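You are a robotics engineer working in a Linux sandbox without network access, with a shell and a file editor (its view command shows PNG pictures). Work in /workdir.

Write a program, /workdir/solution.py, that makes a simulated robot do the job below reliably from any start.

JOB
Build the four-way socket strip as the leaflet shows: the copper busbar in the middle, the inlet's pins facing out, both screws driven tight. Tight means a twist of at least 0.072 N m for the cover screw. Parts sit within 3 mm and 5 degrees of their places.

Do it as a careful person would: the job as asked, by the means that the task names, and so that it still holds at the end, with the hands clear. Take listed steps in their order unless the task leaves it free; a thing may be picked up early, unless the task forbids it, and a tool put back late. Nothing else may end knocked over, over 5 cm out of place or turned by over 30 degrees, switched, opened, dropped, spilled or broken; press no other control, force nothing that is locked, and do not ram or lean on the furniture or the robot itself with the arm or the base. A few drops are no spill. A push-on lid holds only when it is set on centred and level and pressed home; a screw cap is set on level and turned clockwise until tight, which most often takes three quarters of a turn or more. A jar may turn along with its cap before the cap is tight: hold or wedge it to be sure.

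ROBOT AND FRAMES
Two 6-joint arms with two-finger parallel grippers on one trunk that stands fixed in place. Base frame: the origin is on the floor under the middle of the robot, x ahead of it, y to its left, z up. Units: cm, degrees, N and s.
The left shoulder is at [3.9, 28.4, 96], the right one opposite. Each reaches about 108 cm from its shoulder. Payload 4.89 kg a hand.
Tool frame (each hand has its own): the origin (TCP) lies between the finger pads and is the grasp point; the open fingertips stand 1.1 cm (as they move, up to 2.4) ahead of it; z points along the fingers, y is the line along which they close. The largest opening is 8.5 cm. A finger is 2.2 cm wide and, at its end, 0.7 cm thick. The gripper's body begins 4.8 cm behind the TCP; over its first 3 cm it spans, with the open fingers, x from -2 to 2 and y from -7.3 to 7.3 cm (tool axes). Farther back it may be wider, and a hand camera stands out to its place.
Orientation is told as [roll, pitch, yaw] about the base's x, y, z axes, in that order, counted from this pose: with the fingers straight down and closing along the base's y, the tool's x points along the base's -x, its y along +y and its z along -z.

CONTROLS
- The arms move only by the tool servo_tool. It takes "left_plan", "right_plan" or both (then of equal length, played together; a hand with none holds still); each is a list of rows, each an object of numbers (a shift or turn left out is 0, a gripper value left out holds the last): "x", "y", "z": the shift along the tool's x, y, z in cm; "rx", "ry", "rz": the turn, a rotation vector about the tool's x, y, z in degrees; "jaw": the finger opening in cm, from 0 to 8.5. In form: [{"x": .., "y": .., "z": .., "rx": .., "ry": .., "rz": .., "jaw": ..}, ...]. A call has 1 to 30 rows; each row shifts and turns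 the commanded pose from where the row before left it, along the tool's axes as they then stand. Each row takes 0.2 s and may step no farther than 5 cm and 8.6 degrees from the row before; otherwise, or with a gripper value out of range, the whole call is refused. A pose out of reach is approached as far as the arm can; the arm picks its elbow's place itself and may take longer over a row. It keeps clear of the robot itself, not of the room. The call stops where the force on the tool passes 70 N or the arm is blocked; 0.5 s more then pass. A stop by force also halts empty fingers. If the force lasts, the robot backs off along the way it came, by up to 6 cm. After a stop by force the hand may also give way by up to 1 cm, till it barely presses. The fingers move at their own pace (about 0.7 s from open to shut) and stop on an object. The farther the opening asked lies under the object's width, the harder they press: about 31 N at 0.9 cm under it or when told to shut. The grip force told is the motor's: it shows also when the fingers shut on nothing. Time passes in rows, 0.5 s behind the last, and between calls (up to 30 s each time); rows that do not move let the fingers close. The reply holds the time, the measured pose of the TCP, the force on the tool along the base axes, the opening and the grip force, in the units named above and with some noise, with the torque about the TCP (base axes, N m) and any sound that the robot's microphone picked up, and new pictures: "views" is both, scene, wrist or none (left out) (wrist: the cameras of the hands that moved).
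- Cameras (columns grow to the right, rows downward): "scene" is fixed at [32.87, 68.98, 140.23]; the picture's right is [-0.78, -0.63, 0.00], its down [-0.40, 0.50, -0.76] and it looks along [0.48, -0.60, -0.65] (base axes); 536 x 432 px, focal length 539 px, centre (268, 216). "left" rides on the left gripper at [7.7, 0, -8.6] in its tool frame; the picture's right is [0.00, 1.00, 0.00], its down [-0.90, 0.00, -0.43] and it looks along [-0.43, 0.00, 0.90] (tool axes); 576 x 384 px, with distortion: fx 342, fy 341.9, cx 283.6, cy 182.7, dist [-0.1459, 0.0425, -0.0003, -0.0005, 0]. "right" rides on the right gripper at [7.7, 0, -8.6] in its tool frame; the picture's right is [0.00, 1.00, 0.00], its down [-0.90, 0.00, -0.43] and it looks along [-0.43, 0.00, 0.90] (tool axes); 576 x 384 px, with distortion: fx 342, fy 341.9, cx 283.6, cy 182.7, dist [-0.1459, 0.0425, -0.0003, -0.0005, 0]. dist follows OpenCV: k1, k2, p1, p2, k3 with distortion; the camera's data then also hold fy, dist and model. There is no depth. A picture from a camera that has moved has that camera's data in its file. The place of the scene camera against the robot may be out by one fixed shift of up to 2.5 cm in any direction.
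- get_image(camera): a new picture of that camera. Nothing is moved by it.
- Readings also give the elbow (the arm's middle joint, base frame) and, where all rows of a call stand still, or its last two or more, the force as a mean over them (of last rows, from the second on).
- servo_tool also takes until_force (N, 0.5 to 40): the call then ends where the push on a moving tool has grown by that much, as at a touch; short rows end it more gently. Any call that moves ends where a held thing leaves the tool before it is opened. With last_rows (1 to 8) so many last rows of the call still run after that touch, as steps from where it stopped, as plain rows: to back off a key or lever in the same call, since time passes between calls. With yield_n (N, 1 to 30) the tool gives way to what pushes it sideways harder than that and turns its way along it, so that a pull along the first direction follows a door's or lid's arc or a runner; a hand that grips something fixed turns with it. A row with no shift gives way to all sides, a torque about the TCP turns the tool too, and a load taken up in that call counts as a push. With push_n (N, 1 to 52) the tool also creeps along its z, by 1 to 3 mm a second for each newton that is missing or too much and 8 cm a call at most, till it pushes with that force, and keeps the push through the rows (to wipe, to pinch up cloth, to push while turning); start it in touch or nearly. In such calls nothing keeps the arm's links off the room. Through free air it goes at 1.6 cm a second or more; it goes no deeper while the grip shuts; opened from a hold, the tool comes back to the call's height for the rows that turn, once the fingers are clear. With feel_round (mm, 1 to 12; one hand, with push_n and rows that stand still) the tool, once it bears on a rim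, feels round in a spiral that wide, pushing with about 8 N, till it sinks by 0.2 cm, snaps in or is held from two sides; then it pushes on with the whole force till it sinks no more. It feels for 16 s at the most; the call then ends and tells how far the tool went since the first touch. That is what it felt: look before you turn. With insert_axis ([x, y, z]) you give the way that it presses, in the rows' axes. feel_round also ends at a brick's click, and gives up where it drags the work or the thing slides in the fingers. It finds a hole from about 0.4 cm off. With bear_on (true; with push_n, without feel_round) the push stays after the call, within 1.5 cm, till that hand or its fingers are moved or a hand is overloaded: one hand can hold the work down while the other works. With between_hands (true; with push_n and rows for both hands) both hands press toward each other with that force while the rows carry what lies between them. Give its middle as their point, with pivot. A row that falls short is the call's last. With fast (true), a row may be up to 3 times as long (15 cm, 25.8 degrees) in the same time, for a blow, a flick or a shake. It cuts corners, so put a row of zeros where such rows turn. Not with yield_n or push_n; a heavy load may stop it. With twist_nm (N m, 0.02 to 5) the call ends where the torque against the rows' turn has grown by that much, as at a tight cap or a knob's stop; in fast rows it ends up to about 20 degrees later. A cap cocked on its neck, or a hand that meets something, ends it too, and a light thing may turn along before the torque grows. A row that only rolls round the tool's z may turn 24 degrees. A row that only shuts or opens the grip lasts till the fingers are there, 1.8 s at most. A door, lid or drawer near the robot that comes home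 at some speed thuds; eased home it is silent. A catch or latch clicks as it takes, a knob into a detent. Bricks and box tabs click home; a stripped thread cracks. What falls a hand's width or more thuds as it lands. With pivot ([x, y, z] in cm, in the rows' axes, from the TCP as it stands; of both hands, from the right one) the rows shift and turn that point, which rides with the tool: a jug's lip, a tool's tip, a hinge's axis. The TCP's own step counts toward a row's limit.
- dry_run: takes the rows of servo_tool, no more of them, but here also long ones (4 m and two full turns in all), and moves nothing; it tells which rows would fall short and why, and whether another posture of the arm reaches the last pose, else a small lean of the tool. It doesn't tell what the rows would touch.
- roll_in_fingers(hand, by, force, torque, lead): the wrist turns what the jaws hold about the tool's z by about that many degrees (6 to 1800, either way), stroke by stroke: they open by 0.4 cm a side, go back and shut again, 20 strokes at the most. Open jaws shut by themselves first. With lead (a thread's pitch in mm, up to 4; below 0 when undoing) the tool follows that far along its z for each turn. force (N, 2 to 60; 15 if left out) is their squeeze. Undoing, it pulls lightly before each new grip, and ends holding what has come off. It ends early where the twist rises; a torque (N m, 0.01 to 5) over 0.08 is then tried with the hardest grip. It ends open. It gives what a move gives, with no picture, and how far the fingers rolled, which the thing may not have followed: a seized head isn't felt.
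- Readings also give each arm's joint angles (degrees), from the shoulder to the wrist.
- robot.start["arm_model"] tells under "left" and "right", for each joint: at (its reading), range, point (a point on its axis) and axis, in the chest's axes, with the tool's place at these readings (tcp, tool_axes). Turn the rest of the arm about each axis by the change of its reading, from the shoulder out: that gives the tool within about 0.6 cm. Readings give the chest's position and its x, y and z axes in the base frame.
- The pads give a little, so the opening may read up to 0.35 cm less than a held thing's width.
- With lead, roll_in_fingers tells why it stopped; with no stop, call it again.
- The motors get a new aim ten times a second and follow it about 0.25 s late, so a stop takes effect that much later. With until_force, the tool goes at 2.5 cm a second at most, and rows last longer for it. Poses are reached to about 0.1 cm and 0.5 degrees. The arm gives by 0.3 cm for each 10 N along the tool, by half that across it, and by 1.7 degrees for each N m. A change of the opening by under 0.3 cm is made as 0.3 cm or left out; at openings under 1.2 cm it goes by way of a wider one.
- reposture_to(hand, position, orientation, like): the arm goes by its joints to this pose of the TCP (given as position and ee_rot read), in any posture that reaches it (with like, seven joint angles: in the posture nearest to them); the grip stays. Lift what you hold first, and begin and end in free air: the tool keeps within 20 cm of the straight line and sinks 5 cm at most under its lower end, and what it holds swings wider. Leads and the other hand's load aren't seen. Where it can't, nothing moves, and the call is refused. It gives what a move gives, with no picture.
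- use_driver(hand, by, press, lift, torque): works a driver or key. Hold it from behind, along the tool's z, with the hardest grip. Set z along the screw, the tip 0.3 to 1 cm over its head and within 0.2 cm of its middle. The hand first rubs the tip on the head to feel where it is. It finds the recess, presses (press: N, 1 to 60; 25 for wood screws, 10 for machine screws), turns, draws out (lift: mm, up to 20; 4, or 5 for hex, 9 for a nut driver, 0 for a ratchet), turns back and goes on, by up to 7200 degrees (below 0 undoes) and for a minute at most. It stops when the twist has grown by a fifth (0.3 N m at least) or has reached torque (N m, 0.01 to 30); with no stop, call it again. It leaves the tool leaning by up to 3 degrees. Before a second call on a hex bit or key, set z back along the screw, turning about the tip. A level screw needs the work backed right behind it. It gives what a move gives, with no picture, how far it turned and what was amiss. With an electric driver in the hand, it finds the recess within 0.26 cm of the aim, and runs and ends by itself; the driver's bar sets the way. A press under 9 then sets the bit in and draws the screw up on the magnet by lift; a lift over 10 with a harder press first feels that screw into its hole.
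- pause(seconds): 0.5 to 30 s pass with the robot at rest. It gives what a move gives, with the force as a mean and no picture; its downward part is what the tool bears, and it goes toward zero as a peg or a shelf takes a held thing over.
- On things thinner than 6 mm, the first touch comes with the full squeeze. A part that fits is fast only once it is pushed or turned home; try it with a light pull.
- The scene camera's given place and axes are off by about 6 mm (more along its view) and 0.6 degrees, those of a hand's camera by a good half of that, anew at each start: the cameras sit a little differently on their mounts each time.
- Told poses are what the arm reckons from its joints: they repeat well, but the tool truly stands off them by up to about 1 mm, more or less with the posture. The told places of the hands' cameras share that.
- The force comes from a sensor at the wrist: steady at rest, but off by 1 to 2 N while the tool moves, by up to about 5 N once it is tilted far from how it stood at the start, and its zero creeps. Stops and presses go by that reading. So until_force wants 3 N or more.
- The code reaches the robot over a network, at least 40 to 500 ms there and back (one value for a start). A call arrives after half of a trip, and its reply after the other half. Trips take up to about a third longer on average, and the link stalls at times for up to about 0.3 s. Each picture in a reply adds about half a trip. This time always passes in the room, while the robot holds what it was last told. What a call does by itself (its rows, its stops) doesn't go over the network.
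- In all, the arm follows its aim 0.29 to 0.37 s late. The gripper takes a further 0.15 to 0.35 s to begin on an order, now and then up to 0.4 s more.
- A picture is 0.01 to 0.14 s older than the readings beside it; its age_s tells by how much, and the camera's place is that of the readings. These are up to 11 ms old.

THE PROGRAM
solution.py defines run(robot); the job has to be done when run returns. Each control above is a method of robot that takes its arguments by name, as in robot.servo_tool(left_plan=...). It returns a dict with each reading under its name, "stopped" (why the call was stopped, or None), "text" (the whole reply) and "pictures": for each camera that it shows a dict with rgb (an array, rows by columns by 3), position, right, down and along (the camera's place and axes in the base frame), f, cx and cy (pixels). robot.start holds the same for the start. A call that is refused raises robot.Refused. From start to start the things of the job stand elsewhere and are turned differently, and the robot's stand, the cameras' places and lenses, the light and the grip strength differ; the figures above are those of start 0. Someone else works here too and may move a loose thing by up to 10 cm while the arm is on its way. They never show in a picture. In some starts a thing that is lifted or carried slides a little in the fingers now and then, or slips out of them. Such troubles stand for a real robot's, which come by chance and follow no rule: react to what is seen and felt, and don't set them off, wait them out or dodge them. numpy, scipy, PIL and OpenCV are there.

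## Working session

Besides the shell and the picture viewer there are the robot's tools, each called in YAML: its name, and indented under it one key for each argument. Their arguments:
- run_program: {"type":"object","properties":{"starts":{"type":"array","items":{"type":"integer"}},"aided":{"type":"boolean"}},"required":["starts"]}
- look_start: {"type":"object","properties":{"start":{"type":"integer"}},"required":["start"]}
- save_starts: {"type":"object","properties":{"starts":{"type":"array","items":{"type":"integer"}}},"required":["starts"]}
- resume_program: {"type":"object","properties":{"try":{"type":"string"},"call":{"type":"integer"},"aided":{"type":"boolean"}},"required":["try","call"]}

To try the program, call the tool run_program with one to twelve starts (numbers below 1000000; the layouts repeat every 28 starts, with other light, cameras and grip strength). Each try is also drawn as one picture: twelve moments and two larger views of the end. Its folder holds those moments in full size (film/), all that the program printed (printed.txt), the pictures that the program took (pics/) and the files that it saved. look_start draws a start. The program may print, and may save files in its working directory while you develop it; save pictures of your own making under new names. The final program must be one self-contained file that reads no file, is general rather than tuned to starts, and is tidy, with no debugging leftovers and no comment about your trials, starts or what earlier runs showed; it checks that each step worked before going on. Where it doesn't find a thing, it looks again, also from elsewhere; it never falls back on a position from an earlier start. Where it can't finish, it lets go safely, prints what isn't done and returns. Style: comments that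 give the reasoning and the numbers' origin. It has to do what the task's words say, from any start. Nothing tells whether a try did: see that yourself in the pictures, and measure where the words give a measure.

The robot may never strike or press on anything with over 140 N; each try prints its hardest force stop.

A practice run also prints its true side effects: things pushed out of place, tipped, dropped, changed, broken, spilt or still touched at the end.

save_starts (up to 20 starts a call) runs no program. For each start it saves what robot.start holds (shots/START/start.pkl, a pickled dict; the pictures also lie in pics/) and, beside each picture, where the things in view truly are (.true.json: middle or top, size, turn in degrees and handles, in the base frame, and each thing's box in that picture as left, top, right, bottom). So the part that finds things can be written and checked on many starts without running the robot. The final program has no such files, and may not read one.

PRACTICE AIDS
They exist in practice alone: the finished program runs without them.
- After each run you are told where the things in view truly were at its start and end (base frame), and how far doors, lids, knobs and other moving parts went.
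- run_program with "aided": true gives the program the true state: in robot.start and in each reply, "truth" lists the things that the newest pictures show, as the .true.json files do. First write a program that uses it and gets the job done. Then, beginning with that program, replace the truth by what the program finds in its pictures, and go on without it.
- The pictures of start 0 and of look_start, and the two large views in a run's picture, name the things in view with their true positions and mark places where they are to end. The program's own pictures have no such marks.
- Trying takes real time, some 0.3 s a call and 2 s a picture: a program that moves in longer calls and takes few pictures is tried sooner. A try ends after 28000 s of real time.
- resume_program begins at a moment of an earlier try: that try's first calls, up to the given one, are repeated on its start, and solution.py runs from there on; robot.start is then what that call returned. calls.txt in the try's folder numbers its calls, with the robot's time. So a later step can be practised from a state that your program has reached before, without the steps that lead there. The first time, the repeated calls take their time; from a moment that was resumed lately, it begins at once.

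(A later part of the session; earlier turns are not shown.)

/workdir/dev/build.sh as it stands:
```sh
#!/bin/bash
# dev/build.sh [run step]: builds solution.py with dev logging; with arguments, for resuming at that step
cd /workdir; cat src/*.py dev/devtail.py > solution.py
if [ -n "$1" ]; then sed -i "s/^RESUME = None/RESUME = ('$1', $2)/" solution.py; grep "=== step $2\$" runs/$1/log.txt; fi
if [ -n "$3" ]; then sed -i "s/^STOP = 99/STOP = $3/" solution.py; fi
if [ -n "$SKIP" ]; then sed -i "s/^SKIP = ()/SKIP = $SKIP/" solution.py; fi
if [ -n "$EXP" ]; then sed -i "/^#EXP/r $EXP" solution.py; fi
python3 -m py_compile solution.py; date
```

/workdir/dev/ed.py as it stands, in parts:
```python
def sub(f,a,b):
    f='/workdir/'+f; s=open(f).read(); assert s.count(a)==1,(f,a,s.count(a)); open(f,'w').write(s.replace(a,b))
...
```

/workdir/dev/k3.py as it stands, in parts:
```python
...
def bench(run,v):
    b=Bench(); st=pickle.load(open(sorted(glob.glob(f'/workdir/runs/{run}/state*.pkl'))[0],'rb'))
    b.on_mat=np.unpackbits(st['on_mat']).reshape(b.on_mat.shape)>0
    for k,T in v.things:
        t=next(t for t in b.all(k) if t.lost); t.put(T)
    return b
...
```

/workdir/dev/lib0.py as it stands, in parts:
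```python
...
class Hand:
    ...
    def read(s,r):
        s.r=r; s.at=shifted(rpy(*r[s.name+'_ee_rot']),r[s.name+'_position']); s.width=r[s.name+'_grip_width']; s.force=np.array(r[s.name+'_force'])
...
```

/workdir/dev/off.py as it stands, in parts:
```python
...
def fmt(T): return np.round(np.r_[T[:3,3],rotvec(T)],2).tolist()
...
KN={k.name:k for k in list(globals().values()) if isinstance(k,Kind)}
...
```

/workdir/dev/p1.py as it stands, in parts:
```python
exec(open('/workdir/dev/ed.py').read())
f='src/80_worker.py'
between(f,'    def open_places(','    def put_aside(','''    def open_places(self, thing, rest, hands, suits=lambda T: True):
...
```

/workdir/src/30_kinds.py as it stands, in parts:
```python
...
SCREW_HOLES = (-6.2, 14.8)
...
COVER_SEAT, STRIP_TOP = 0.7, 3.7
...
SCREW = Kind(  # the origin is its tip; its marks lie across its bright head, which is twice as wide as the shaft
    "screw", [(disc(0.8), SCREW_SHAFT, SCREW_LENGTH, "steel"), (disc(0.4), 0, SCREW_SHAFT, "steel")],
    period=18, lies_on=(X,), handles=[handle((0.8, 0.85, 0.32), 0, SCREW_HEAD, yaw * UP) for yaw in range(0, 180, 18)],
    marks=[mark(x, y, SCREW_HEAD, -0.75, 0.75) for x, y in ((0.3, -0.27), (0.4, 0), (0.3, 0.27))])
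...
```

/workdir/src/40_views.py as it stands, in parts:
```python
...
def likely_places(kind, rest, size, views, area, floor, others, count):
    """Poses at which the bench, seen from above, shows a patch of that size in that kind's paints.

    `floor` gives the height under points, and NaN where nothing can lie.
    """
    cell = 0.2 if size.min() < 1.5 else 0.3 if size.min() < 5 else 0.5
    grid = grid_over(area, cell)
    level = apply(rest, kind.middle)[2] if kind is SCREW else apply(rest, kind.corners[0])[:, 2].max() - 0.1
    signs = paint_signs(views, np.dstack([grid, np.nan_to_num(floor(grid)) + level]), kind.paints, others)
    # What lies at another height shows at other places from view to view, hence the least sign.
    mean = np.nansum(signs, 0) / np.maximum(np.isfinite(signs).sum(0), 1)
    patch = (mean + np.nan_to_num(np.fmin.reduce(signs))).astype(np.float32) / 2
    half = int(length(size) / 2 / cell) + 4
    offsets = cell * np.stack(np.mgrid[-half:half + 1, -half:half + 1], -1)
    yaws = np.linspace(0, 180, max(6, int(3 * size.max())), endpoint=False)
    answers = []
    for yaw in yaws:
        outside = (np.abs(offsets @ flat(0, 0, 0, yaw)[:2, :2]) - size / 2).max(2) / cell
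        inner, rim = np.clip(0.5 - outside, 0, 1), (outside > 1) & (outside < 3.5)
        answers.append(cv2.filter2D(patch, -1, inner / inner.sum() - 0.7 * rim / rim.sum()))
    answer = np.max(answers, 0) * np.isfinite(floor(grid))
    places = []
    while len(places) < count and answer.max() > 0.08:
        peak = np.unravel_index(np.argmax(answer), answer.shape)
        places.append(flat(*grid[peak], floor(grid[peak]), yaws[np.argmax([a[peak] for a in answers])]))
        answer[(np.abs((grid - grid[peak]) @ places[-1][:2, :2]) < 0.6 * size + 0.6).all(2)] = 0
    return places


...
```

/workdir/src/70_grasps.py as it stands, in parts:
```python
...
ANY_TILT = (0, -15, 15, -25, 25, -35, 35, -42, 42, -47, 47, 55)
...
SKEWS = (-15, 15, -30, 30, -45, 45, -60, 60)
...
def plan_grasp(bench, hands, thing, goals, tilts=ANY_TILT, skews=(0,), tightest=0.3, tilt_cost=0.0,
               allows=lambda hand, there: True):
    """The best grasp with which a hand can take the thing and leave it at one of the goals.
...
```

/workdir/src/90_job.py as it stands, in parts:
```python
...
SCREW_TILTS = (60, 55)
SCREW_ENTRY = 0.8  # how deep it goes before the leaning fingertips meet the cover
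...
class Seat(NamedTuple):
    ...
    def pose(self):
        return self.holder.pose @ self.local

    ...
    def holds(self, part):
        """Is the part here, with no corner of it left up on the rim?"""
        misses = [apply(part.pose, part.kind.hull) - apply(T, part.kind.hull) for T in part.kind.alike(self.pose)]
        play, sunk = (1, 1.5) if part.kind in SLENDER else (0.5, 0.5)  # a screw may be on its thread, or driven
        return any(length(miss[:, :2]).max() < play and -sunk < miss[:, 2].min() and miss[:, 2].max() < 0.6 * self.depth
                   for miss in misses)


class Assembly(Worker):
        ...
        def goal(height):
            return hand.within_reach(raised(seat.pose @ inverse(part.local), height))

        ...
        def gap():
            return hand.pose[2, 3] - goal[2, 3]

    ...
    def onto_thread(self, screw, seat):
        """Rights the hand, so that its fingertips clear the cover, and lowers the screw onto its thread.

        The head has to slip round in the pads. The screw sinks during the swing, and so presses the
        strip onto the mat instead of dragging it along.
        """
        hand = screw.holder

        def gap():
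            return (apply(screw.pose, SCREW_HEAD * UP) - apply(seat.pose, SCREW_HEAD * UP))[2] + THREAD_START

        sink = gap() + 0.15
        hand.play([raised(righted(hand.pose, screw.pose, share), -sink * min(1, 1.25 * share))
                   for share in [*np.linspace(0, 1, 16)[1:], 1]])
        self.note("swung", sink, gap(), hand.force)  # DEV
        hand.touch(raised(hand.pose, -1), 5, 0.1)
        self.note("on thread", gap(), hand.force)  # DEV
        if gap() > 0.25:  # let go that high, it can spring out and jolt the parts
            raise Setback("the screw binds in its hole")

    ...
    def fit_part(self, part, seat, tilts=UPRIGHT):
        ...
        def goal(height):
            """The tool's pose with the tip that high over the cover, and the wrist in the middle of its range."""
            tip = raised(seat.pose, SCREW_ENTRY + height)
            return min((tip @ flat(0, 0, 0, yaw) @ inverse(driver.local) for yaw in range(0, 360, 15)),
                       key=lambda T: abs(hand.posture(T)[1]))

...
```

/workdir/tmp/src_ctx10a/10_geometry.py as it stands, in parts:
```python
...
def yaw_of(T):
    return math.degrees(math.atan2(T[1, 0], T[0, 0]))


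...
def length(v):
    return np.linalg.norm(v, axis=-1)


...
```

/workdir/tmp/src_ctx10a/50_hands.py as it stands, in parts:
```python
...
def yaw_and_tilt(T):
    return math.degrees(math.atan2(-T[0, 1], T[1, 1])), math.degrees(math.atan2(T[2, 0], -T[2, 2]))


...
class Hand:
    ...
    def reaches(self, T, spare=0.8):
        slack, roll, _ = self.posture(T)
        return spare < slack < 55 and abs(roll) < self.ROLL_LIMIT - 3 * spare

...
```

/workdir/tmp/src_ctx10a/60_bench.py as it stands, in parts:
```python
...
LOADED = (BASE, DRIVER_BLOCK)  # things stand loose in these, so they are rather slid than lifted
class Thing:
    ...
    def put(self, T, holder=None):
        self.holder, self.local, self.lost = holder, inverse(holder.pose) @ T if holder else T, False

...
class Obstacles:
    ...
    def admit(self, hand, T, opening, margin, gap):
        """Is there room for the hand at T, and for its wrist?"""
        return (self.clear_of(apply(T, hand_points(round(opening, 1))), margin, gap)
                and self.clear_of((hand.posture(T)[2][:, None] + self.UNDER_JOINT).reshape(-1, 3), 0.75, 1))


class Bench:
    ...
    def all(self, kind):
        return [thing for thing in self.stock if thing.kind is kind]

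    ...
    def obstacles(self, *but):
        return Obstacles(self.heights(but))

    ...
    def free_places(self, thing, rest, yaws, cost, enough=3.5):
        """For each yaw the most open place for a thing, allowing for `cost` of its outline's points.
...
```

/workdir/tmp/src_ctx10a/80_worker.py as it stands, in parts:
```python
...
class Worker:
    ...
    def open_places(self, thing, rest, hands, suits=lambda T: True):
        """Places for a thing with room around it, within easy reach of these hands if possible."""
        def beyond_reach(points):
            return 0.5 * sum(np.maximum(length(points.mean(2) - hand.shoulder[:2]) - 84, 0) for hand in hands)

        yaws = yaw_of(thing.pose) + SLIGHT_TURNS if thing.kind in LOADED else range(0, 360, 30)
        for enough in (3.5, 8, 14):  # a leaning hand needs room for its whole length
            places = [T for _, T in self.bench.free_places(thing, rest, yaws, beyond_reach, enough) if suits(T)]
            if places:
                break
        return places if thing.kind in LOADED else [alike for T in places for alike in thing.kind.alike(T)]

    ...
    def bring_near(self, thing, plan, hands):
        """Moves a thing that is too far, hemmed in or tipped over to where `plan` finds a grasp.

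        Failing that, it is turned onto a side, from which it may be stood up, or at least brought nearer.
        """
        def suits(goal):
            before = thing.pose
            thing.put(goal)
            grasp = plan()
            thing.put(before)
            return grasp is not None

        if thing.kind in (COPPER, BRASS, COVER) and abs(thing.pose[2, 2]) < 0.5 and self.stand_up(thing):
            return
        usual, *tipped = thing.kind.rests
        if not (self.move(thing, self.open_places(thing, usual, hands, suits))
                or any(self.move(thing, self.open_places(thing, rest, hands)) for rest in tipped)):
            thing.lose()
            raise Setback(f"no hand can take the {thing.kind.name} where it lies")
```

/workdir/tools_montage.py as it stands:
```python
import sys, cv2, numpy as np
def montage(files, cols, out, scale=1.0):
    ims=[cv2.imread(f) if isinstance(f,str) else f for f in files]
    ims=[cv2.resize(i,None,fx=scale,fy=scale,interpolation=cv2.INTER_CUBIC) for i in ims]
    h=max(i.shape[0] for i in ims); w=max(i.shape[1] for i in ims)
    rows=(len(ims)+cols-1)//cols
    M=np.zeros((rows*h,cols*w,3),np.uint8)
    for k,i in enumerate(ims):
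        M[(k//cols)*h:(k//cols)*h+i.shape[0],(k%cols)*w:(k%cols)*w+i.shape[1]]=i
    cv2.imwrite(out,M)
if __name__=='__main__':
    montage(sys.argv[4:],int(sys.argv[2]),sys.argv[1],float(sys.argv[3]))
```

```bash
cd /workdir && cat dev/off.py | head -30; awk '{c=substr($2,2)+0} c>=60 && c<=98' runs/050_start10/log.txt | cut -c1-150; ls runs/050_start10/state*
```

```text
import sys,glob,pickle,json,time; sys.path.insert(0,'/workdir')
from tools_montage import montage
for f in sorted(glob.glob('/workdir/src/*.py')): exec(compile(open(f).read(),f,'exec'))
np.set_printoptions(suppress=True,precision=2,linewidth=200)
_st=pickle.load(open('/workdir/shots/0/start.pkl','rb'))
def told_camera(p): return framed(p['right'],p['down'],p['along'],p['position'])
class FH:
    def __init__(s,name,D=None,opening=8.5):
        s.name=name; s.opening=opening
        s.told_mount=inverse(shifted(FINGERS_DOWN,_st[name+'_position']))@told_camera(_st['pictures'][name]); s.mount=s.told_mount@(np.eye(4) if D is None else D)
    def view(s,pic): s.pose=told_camera(pic)@inverse(s.told_mount); return View(pic,s)
CALS=pickle.load(open('/workdir/tmp/cals.pkl','rb'))
def survey(s,cal=True):
    out=[]
    for h in ('left','right'):
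        H=FH(h,CALS[s,h] if cal else None); out+=[H.view(pickle.load(open(f'/workdir/survey/{s}/{h}_{k}.pkl','rb'))['pic']) for k in range(4)]
    return out
def truth(s): return json.load(open(f'/workdir/shots/{s}/pics/000_scene.true.json'))['things']
def fmt(T): return np.round(np.r_[T[:3,3],rotvec(T)],2).tolist()
def draw(v,items,scale=2,gamma=.7):
    im=cv2.resize(v.picture['rgb'][:,:,::-1],None,fx=scale,fy=scale,interpolation=cv2.INTER_CUBIC); im=np.clip(255*(im/255.)**gamma,0,255).astype(np.uint8)
    for shape,T in items:
        e=Edges(v,shape,T,[o for o in items if o[1] is not T])
        for u in v.pixels(apply(T,shape.points[e.index])): cv2.circle(im,tuple(int(round(a)) for a in ((u+.5)*scale-.5)*16),10,(0,255,255),-1,cv2.LINE_AA,4)
    return im
def crop(v,items,half=40,scale=3):
    u=v.pixels(apply(items[0][1],items[0][0].middle))*scale
    return cv2.getRectSubPix(draw(v,items,scale),(2*half*scale,2*half*scale),(float(u[0]),float(u[1])))
KN={k.name:k for k in list(globals().values()) if isinstance(k,Kind)}
def rv(run,n):
229s c66 p25 inspect cover 0.96 [0.00 0.00 0.01 | -0.2 0.1 0.0] True 0.96 0.96
229s c66 p25 === step 18
229s c66 p25 plan screw None
229s c66 p25 SETBACK no hand can take the screw where it lies
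253s c74 p28 looked for screw 0.42 ('0.61', '[97.90 -7.71 74.20 | -10.4 83.9 11.5]') []
253s c74 p28 plan screw None
253s c74 p28 SETBACK no hand can take the screw where it lies
277s c82 p31 looked for screw 0.42 ('0.56', '[97.90 -7.70 74.11 | -4.7 79.6 13.6]') []
277s c82 p31 plan screw None
277s c82 p31 move screw right tool[-2.7, 0.24, 2.31] open 6.8 goal[77.3, -2.8, 77.1] yt[-60.0, -20.0] False
285s c84 p32 confirm screw 0.56 [0.00 -0.01 0.02 | -2.2 0.2 0.4] 0.56 0.53
295s c88 p32 gripped screw 0.00 0.85 [0.17 -0.00 0.32 | -0.3 -0.2 -0.1]
296s c89 p32    >> stopped in row 4 (right hand): the held thing left the tool; the commanded pose is now the measured one
296s c89 p32 SETBACK stopped in row 4 (right hand): the held thing left the tool; the commanded pose is now the measured one
322s c97 p35 looked for screw 0.42 ('0.58', '[97.93 -7.69 74.20 | -7.7 84.1 8.5]') []
322s c97 p35 plan screw None
322s c97 p35 SETBACK no hand can take the screw where it lies
runs/050_start10/state17.pkl
runs/050_start10/state18.pkl
```

```bash
cd /workdir && export OMP_NUM_THREADS=1 OPENBLAS_NUM_THREADS=1 && cat > dev/k6.py <<'EOF'
exec(open('/workdir/dev/off.py').read())
class Rb: start=_st; Refused=KeyError
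def load(f):
    w=Assembly(Rb); w.note=lambda *a:None; T=list(w.bench.stock); d=pickle.load(open(f,'rb'))
    for t,(n,l,h,lost,_) in zip(T,d['things']): t.kind,t.local,t.lost,t.holder=KN[n],l,lost,None if h is None else T[h] if isinstance(h,int) else w.hands[h=='right']
    w.bench.stock=[t for t,x in zip(T,d['things']) if x[4]]
    w.bench.on_mat=np.unpackbits(d['on_mat']).reshape(w.bench.on_mat.shape)>0; w.bench.clutter=np.kron(d['clutter'],np.ones((5,5),np.float32))
    for h,x in zip(w.hands,d['hands']): h.mount,h.pads,h.pose,h.opening=x
    w.driving_hand=w.hands[d['dh']=='right']
    return w
if __name__=='__main__':
    w=load('/workdir/runs/050_start10/state18.pkl'); s=w.bench.all(SCREW)[0]
    for t in w.bench.stock:
        if length((t.middle-s.middle)[:2])<25: print(t.kind.name, fmt(t.pose))
    with_it, without_it = w.bench.obstacles(), w.bench.obstacles(s)
    for skews in ((0,),SKEWS):
        for merit,tool,width,n in holds(s,ANY_TILT,skews):
            able=[h.name for h in w.hands if h.reaches(tool)]
            if able: print(round(merit,2),able,np.round(yaw_and_tilt(tool)),without_it.admit(w.hands[1],tool,width,.1,.12),[with_it.admit(w.hands[1],tool,width+k,.3,.12) for k in (.9,2,4)], end=' | ')
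        print()
EOF
python3 dev/k6.py | cut -c1-2500
```

```text
insert [90.93, 8.46, 74.0, -0.0, -0.0, 106.63]
insert [83.22, 1.1, 74.0, -0.0, 0.0, 169.08]
inlet [82.4, -18.98, 74.0, -0.0, -0.0, 90.03]
screw [98.01, -7.58, 74.2, -9.39, 83.98, 10.37]
screw [86.19, -16.1, 74.2, 66.98, 63.9, -73.92]
-1.35 ['right'] [ 13. -25.] True [np.True_, np.True_, np.True_] | -1.5 ['right'] [ 13. -25.] True [np.True_, np.True_, np.True_] | -1.53 ['right'] [ 13. -35.] True [np.True_, np.True_, np.True_] | -1.6 ['right'] [ 13. -25.] True [np.True_, np.True_, np.True_] | -1.68 ['right'] [ 13. -25.] True [np.True_, np.True_, np.True_] | -1.74 ['right'] [ 13. -35.] True [np.True_, np.True_, np.True_] | -1.74 ['right'] [ 13. -42.] True [np.True_, np.True_, np.True_] | -1.77 ['right'] [ 13. -35.] True [np.True_, np.True_, np.True_] | -1.89 ['right'] [ 13. -25.] True [np.True_, np.True_, np.True_] | -1.92 ['right'] [ 13. -47.] True [np.True_, np.True_, np.True_] | -1.95 ['right'] [ 13. -42.] True [np.True_, np.True_, np.True_] | -1.95 ['right'] [ 13. -42.] True [np.True_, np.True_, np.True_] | -1.98 ['right'] [ 13. -35.] True [np.True_, np.True_, np.True_] | -2.05 ['right'] [ 13. -35.] True [np.True_, np.True_, np.True_] | -2.13 ['right'] [ 13. -47.] True [np.True_, np.True_, np.True_] | -2.13 ['right'] [ 13. -47.] True [np.True_, np.True_, np.True_] | -2.23 ['right'] [ 13. -42.] True [np.True_, np.True_, np.True_] | -2.23 ['right'] [ 13. -42.] True [np.True_, np.True_, np.True_] | -2.41 ['right'] [ 13. -47.] True [np.True_, np.True_, np.True_] | -2.41 ['right'] [ 13. -47.] True [np.True_, np.True_, np.True_] | 
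-1.85 ['right'] [ -2. -25.] True [np.True_, np.True_, np.True_] | -1.85 ['right'] [ 28. -25.] True [np.True_, np.True_, np.True_] | -1.85 ['right'] [178.  25.] True [np.True_, np.True_, np.True_] | -1.85 ['right'] [-152.   25.] True [np.True_, np.True_, np.True_] | -2.0 ['right'] [ -2. -25.] True [np.True_, np.True_, np.True_] | -2.0 ['right'] [ 28. -25.] True [np.True_, np.True_, np.True_] | -2.0 ['right'] [178.  25.] True [np.True_, np.True_, np.True_] | -2.0 ['right'] [-152.   25.] True [np.True_, np.True_, np.True_] | -2.03 ['right'] [ -2. -35.] True [np.True_, np.True_, np.True_] | -2.03 ['right'] [ 28. -35.] True [np.True_, np.True_, np.True_] | -2.03 ['right'] [178.  35.] True [np.True_, np.True_, np.True_] | -2.03 ['right'] [-152.   35.] True [np.True_, np.True_, np.True_] | -2.1 ['right'] [ -2. -25.] True [np.True_, np.True_, np.True_] | -2.1 ['right'] [ 28. -25.] True [np.True_, np.True_, np.True_] | -2.1 ['right'] [178.  25.] True [np.True_, np.True_, np.True_] | -2.1 ['right'] [-152.   25.] True [np.True_, np.True_, np.True_] | -2.18 ['right'] [ -2. -25.] True [np.True_, np.True_, np.True_] | -2.18 ['right'] [ 28. -25.] True [np.True_, np.True_, np.True_] | -2.18 ['right'] [178.  25.] True [np.True_, np.True_, np.True_] | -2.18 ['right'] [-152.   25.] True [np.True_, np.True_, np.True_] | -2.24 ['right'] [ -2. -35.] True [np.True_, np.True_, np.True_] | -2.24 ['right'] [ 28. -35.] True [np.True_, np.True_, np.True_] | -2.24 ['right'] [178.  35.] True [np.True_, np.True_, np.True_] | -2.24 ['right'] [-152.   35.] True [np.True_, np.True_, np.True_] | -2.24 ['right'] [ -2. -42.] True [np.True_, np.True_, np.True_] | -2.24 ['right'] [ 28. -42.] True [np.True_, np.True_, np.True_] | -2.24 ['right'] [178.  42.] True [np.True_, np.True_, np.True_] | -2.24 ['right']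 [-152.   42.] True [np.True_, np.True_, np.True_] | -2.27 ['right'] [ -2. -35.] True [np.True_, np.True_, np.True_] | -2.27 ['right'] [ 28. -35.] True [np.True_, np.True_, np.True_] | -2.27 ['right'] [178.  35.] True [np.True_, np.True_, np.True_] | -2.27 ['right'] [-152.   35.] True [np.True_, np.True_, np.True_] | -2.35 ['right'] [ 43. -25.] True [np.False_, np.True_, np.True_] | -2.35 ['right'] [-137.   25.] True [np.False_, np.True_, np.True_] | -2.39 ['right'] [ -2. -25.] True [np.True_, np.True_, np.True_] | -2.39 ['right'] [ 28. -25.] True [np.True_, np.True_, np.True_] | -2.39 ['right'] [178.  25.] True [np.True_, np.True_, np.True_] | -2.39 ['right'] [-152.   25.] True [np.True_, 
```

```bash
cd /workdir && export OMP_NUM_THREADS=1 OPENBLAS_NUM_THREADS=1 && cat > dev/k7.py <<'EOF'
__name__='x'; exec(open('/workdir/dev/k6.py').read())
for clear in (0,1):
    w=load('/workdir/runs/050_start10/state18.pkl'); s=w.bench.all(SCREW)[0]
    if clear:
        for p,seat in w.seats.items(): p.put(seat.pose,seat.holder)
    seat=Seat(w.base, pose((SCREW_HOLES[0], 0, STRIP_TOP - SCREW_ENTRY)), SCREW_ENTRY)
    def move(thing,goals):
        print(' goals',len(goals), sorted({(*np.round(g[:2,3]).tolist(), round(yaw_of(g@pose(turn=(0,-90,0))))) for g in goals[::20]}))
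        for sk in ((0,),SKEWS):
            g=plan_grasp(w.bench,w.hands,thing,goals,ANY_TILT,sk); print('  ',sk[0],g and (g.hand.name,g.opening,np.round(yaw_and_tilt(thing.pose@g.tool)),np.round(g.goal[:2,3])))
        raise KeyError
    w.move=move
    try: w.fit_part(s,seat,SCREW_TILTS)
    except KeyError: pass
EOF
time python3 dev/k7.py | cut -c1-600
```

```text
 goals 20 [(76.0, -1.0, -60)]
   0 None
   -15 None
 goals 40 [(77.0, -2.0, 60), (77.0, -0.0, -60)]
   0 ('right', np.float64(2.85), array([ 13., -25.]), array([77., -2.]))
   -15 ('right', np.float64(6.85), array([ 28., -25.]), array([77., -2.]))
real	0m1.956s
user	0m1.740s
sys	0m0.208s
```

```bash
cd /workdir && export OMP_NUM_THREADS=1 OPENBLAS_NUM_THREADS=1 && python3 - <<'EOF'
import sys; sys.path.insert(0, 'dev')
from ed import *
f = 'src/80_worker.py'
sub(f, '''        for enough in (3.5, 8, 14):  # a leaning hand needs room for its whole length
            places = [T for _, T in self.bench.free_places(thing, rest, yaws, beyond_reach, enough) if suits(T)]
            if places:
                break
''', '''        places = []
        for enough in (3.5, 8, 14):  # a leaning hand needs room for its whole length
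            places += [T for _, T in self.bench.free_places(thing, rest, yaws, beyond_reach, enough) if suits(T)]
            if len(places) > (0 if thing.kind in LOADED else 3):
                break
''')
sub(f, "for rest in tipped)):", "for rest in tipped or [usual])):")
sub('src/90_job.py', "if gap() > 0.25:", "if gap() > 0.3:")
EOF
time python3 dev/k7.py | cut -c1-600; (python3 dev/plan1.py $(seq 0 13) > tmp/p1.txt & python3 dev/plan1.py $(seq 14 27) > tmp/p2.txt; wait); cat tmp/p1.txt tmp/p2.txt | cut -c1-260
```

```text
 goals 60 [(76.0, -1.0, -60), (80.0, -8.0, -60)]
   0 ('right', np.float64(2.85), array([ 13., -25.]), array([80., -8.]))
   -15 ('right', np.float64(6.85), array([ -2., -25.]), array([80., -8.]))
 goals 120 [(77.0, -2.0, 60), (77.0, -0.0, -60), (81.0, -5.0, 90), (81.0, -3.0, -90), (81.0, -3.0, -60), (81.0, -3.0, 60)]
   0 ('right', np.float64(2.85), array([ 13., -25.]), array([81., -3.]))
   -15 ('right', np.float64(6.85), array([ 28., -25.]), array([81., -3.]))
0 14s (shr:r-25s30>40) (bae:l-0S>13) cov:l-0 (scw:r-15>42) scr:l55 (scw:l-25>35) scr:l55
1 9s (int:l0>21) cov:r-0 (scw:r-0>28) scr:l55 (scw:r-15s15>34) scr:r55
2 19s (cor:l-35s15>29) cov:r-20 (scw:r-0>26) scr:r55 (scw:r0>17) scr:r55
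3 8s cov:r-0 (scw:r-0>27) scr:r55 (scw:r-0>36) scr:r55
4 5s cov:r-0 (scw:r0>27) scr:r55 scr:r55
5 4s cov:r0 (scw:r-0>30) scr:r55 (scw:r-15>43) scr:r55
6 8s cov:r-20 (scw:r-15>35) scr:r55 (scw:r-35s30>31) scr:r55 (sck:r-35S>10) (sck:r25S>8)
7 7s cov:r0 (scw:r42>22) scr:l55 (scw:r0>31) scr:r55
8 6s cov:l-20 (scw:l-35s30>31) scr:r55 (scw:r47>23) scr:r55
9 5s cov:r0 scr:r55 (scw:r0s15>15) scr:r55
10 8s cov:r-0 (scw:r-25>17) scr:l55 scr:r55 (sck:r-35S>12) (sck:r25S>10)
11 9s (shr:r-35>45) cov:r0 scr:r55 (scw:r0>5) scr:r55 (sck:r-35S>10) (sck:r25S>8)
12 8s cov:r0 (scw:r0>28) scr:l55 (scw:r-15>14) scr:r55
13 10s (suk:l-35>21) cov:r-0 (scw:r-0>30) scr:l55 (scw:r-25>18) scr:l55
14 8s cov:l20 (scw:r-15s45>14) scr:r55 (scw:r15>14) scr:r55
15 8s cov:r0 (scw:r-15>22) scr:r55 (scw:r35>38) scr:r55
16 12s cov:r-10 scr:r55 (scw:r15>19) scr:r55 (sck:r25S>10) (sck:r25S>10)
17 15s (cor:l-47s30>47) (int:l-15>28) cov:r0 (scw:r-42s15>44) scr:r55 scr:r55
18 5s cov:r0 scr:r55 (scw:r-0>8) scr:r55
19 9s cov:r-0 (scw:r0>28) scr:l55 (scw:r0>16) scr:r55 (sck:r25S>10) (sck:r25S>8)
20 13s (int:l-35>32) (shr:r0>27) (bae:l0S>17) (cor:r-35>11) cov:l0 (scw:r-35s45>38) scr:l55 (scw:r35>42) scr:l55 (sck:r-35S>7) (sck:r25S>5)
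21 7s cov:r-0 (scw:r0>33) scr:l55 (scw:r-15>27) scr:r55
22 7s cov:r-0 scr:r55 (scw:r-0>14) scr:l55
23 6s cov:r-0 (scw:r-0>26) scr:r55 (scw:r0>19) scr:r55 (sck:r-35S>19) (sck:r25S>19)
24 7s cov:r-0 (scw:l-15>29) scr:r55 scr:l55
25 7s cov:r-0 (scw:r-0>29) scr:r55 (scw:r0s30>34) scr:r55
26 8s (shr:r-42s30>41) (bae:r0S>7) cov:r10 scr:r55 (scw:r15>33) scr:l55
27 8s cov:r10 (scw:r-0>32) scr:r55 (scw:r-0>26) scr:l55 (sck:r-35S>11) (sck:r25S>9)
real	0m2.436s
user	0m2.191s
sys	0m0.246s
```

```bash
cd /workdir && cp -r src tmp/src_ctx11a && dev/build.sh
```

```text
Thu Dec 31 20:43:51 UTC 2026
```

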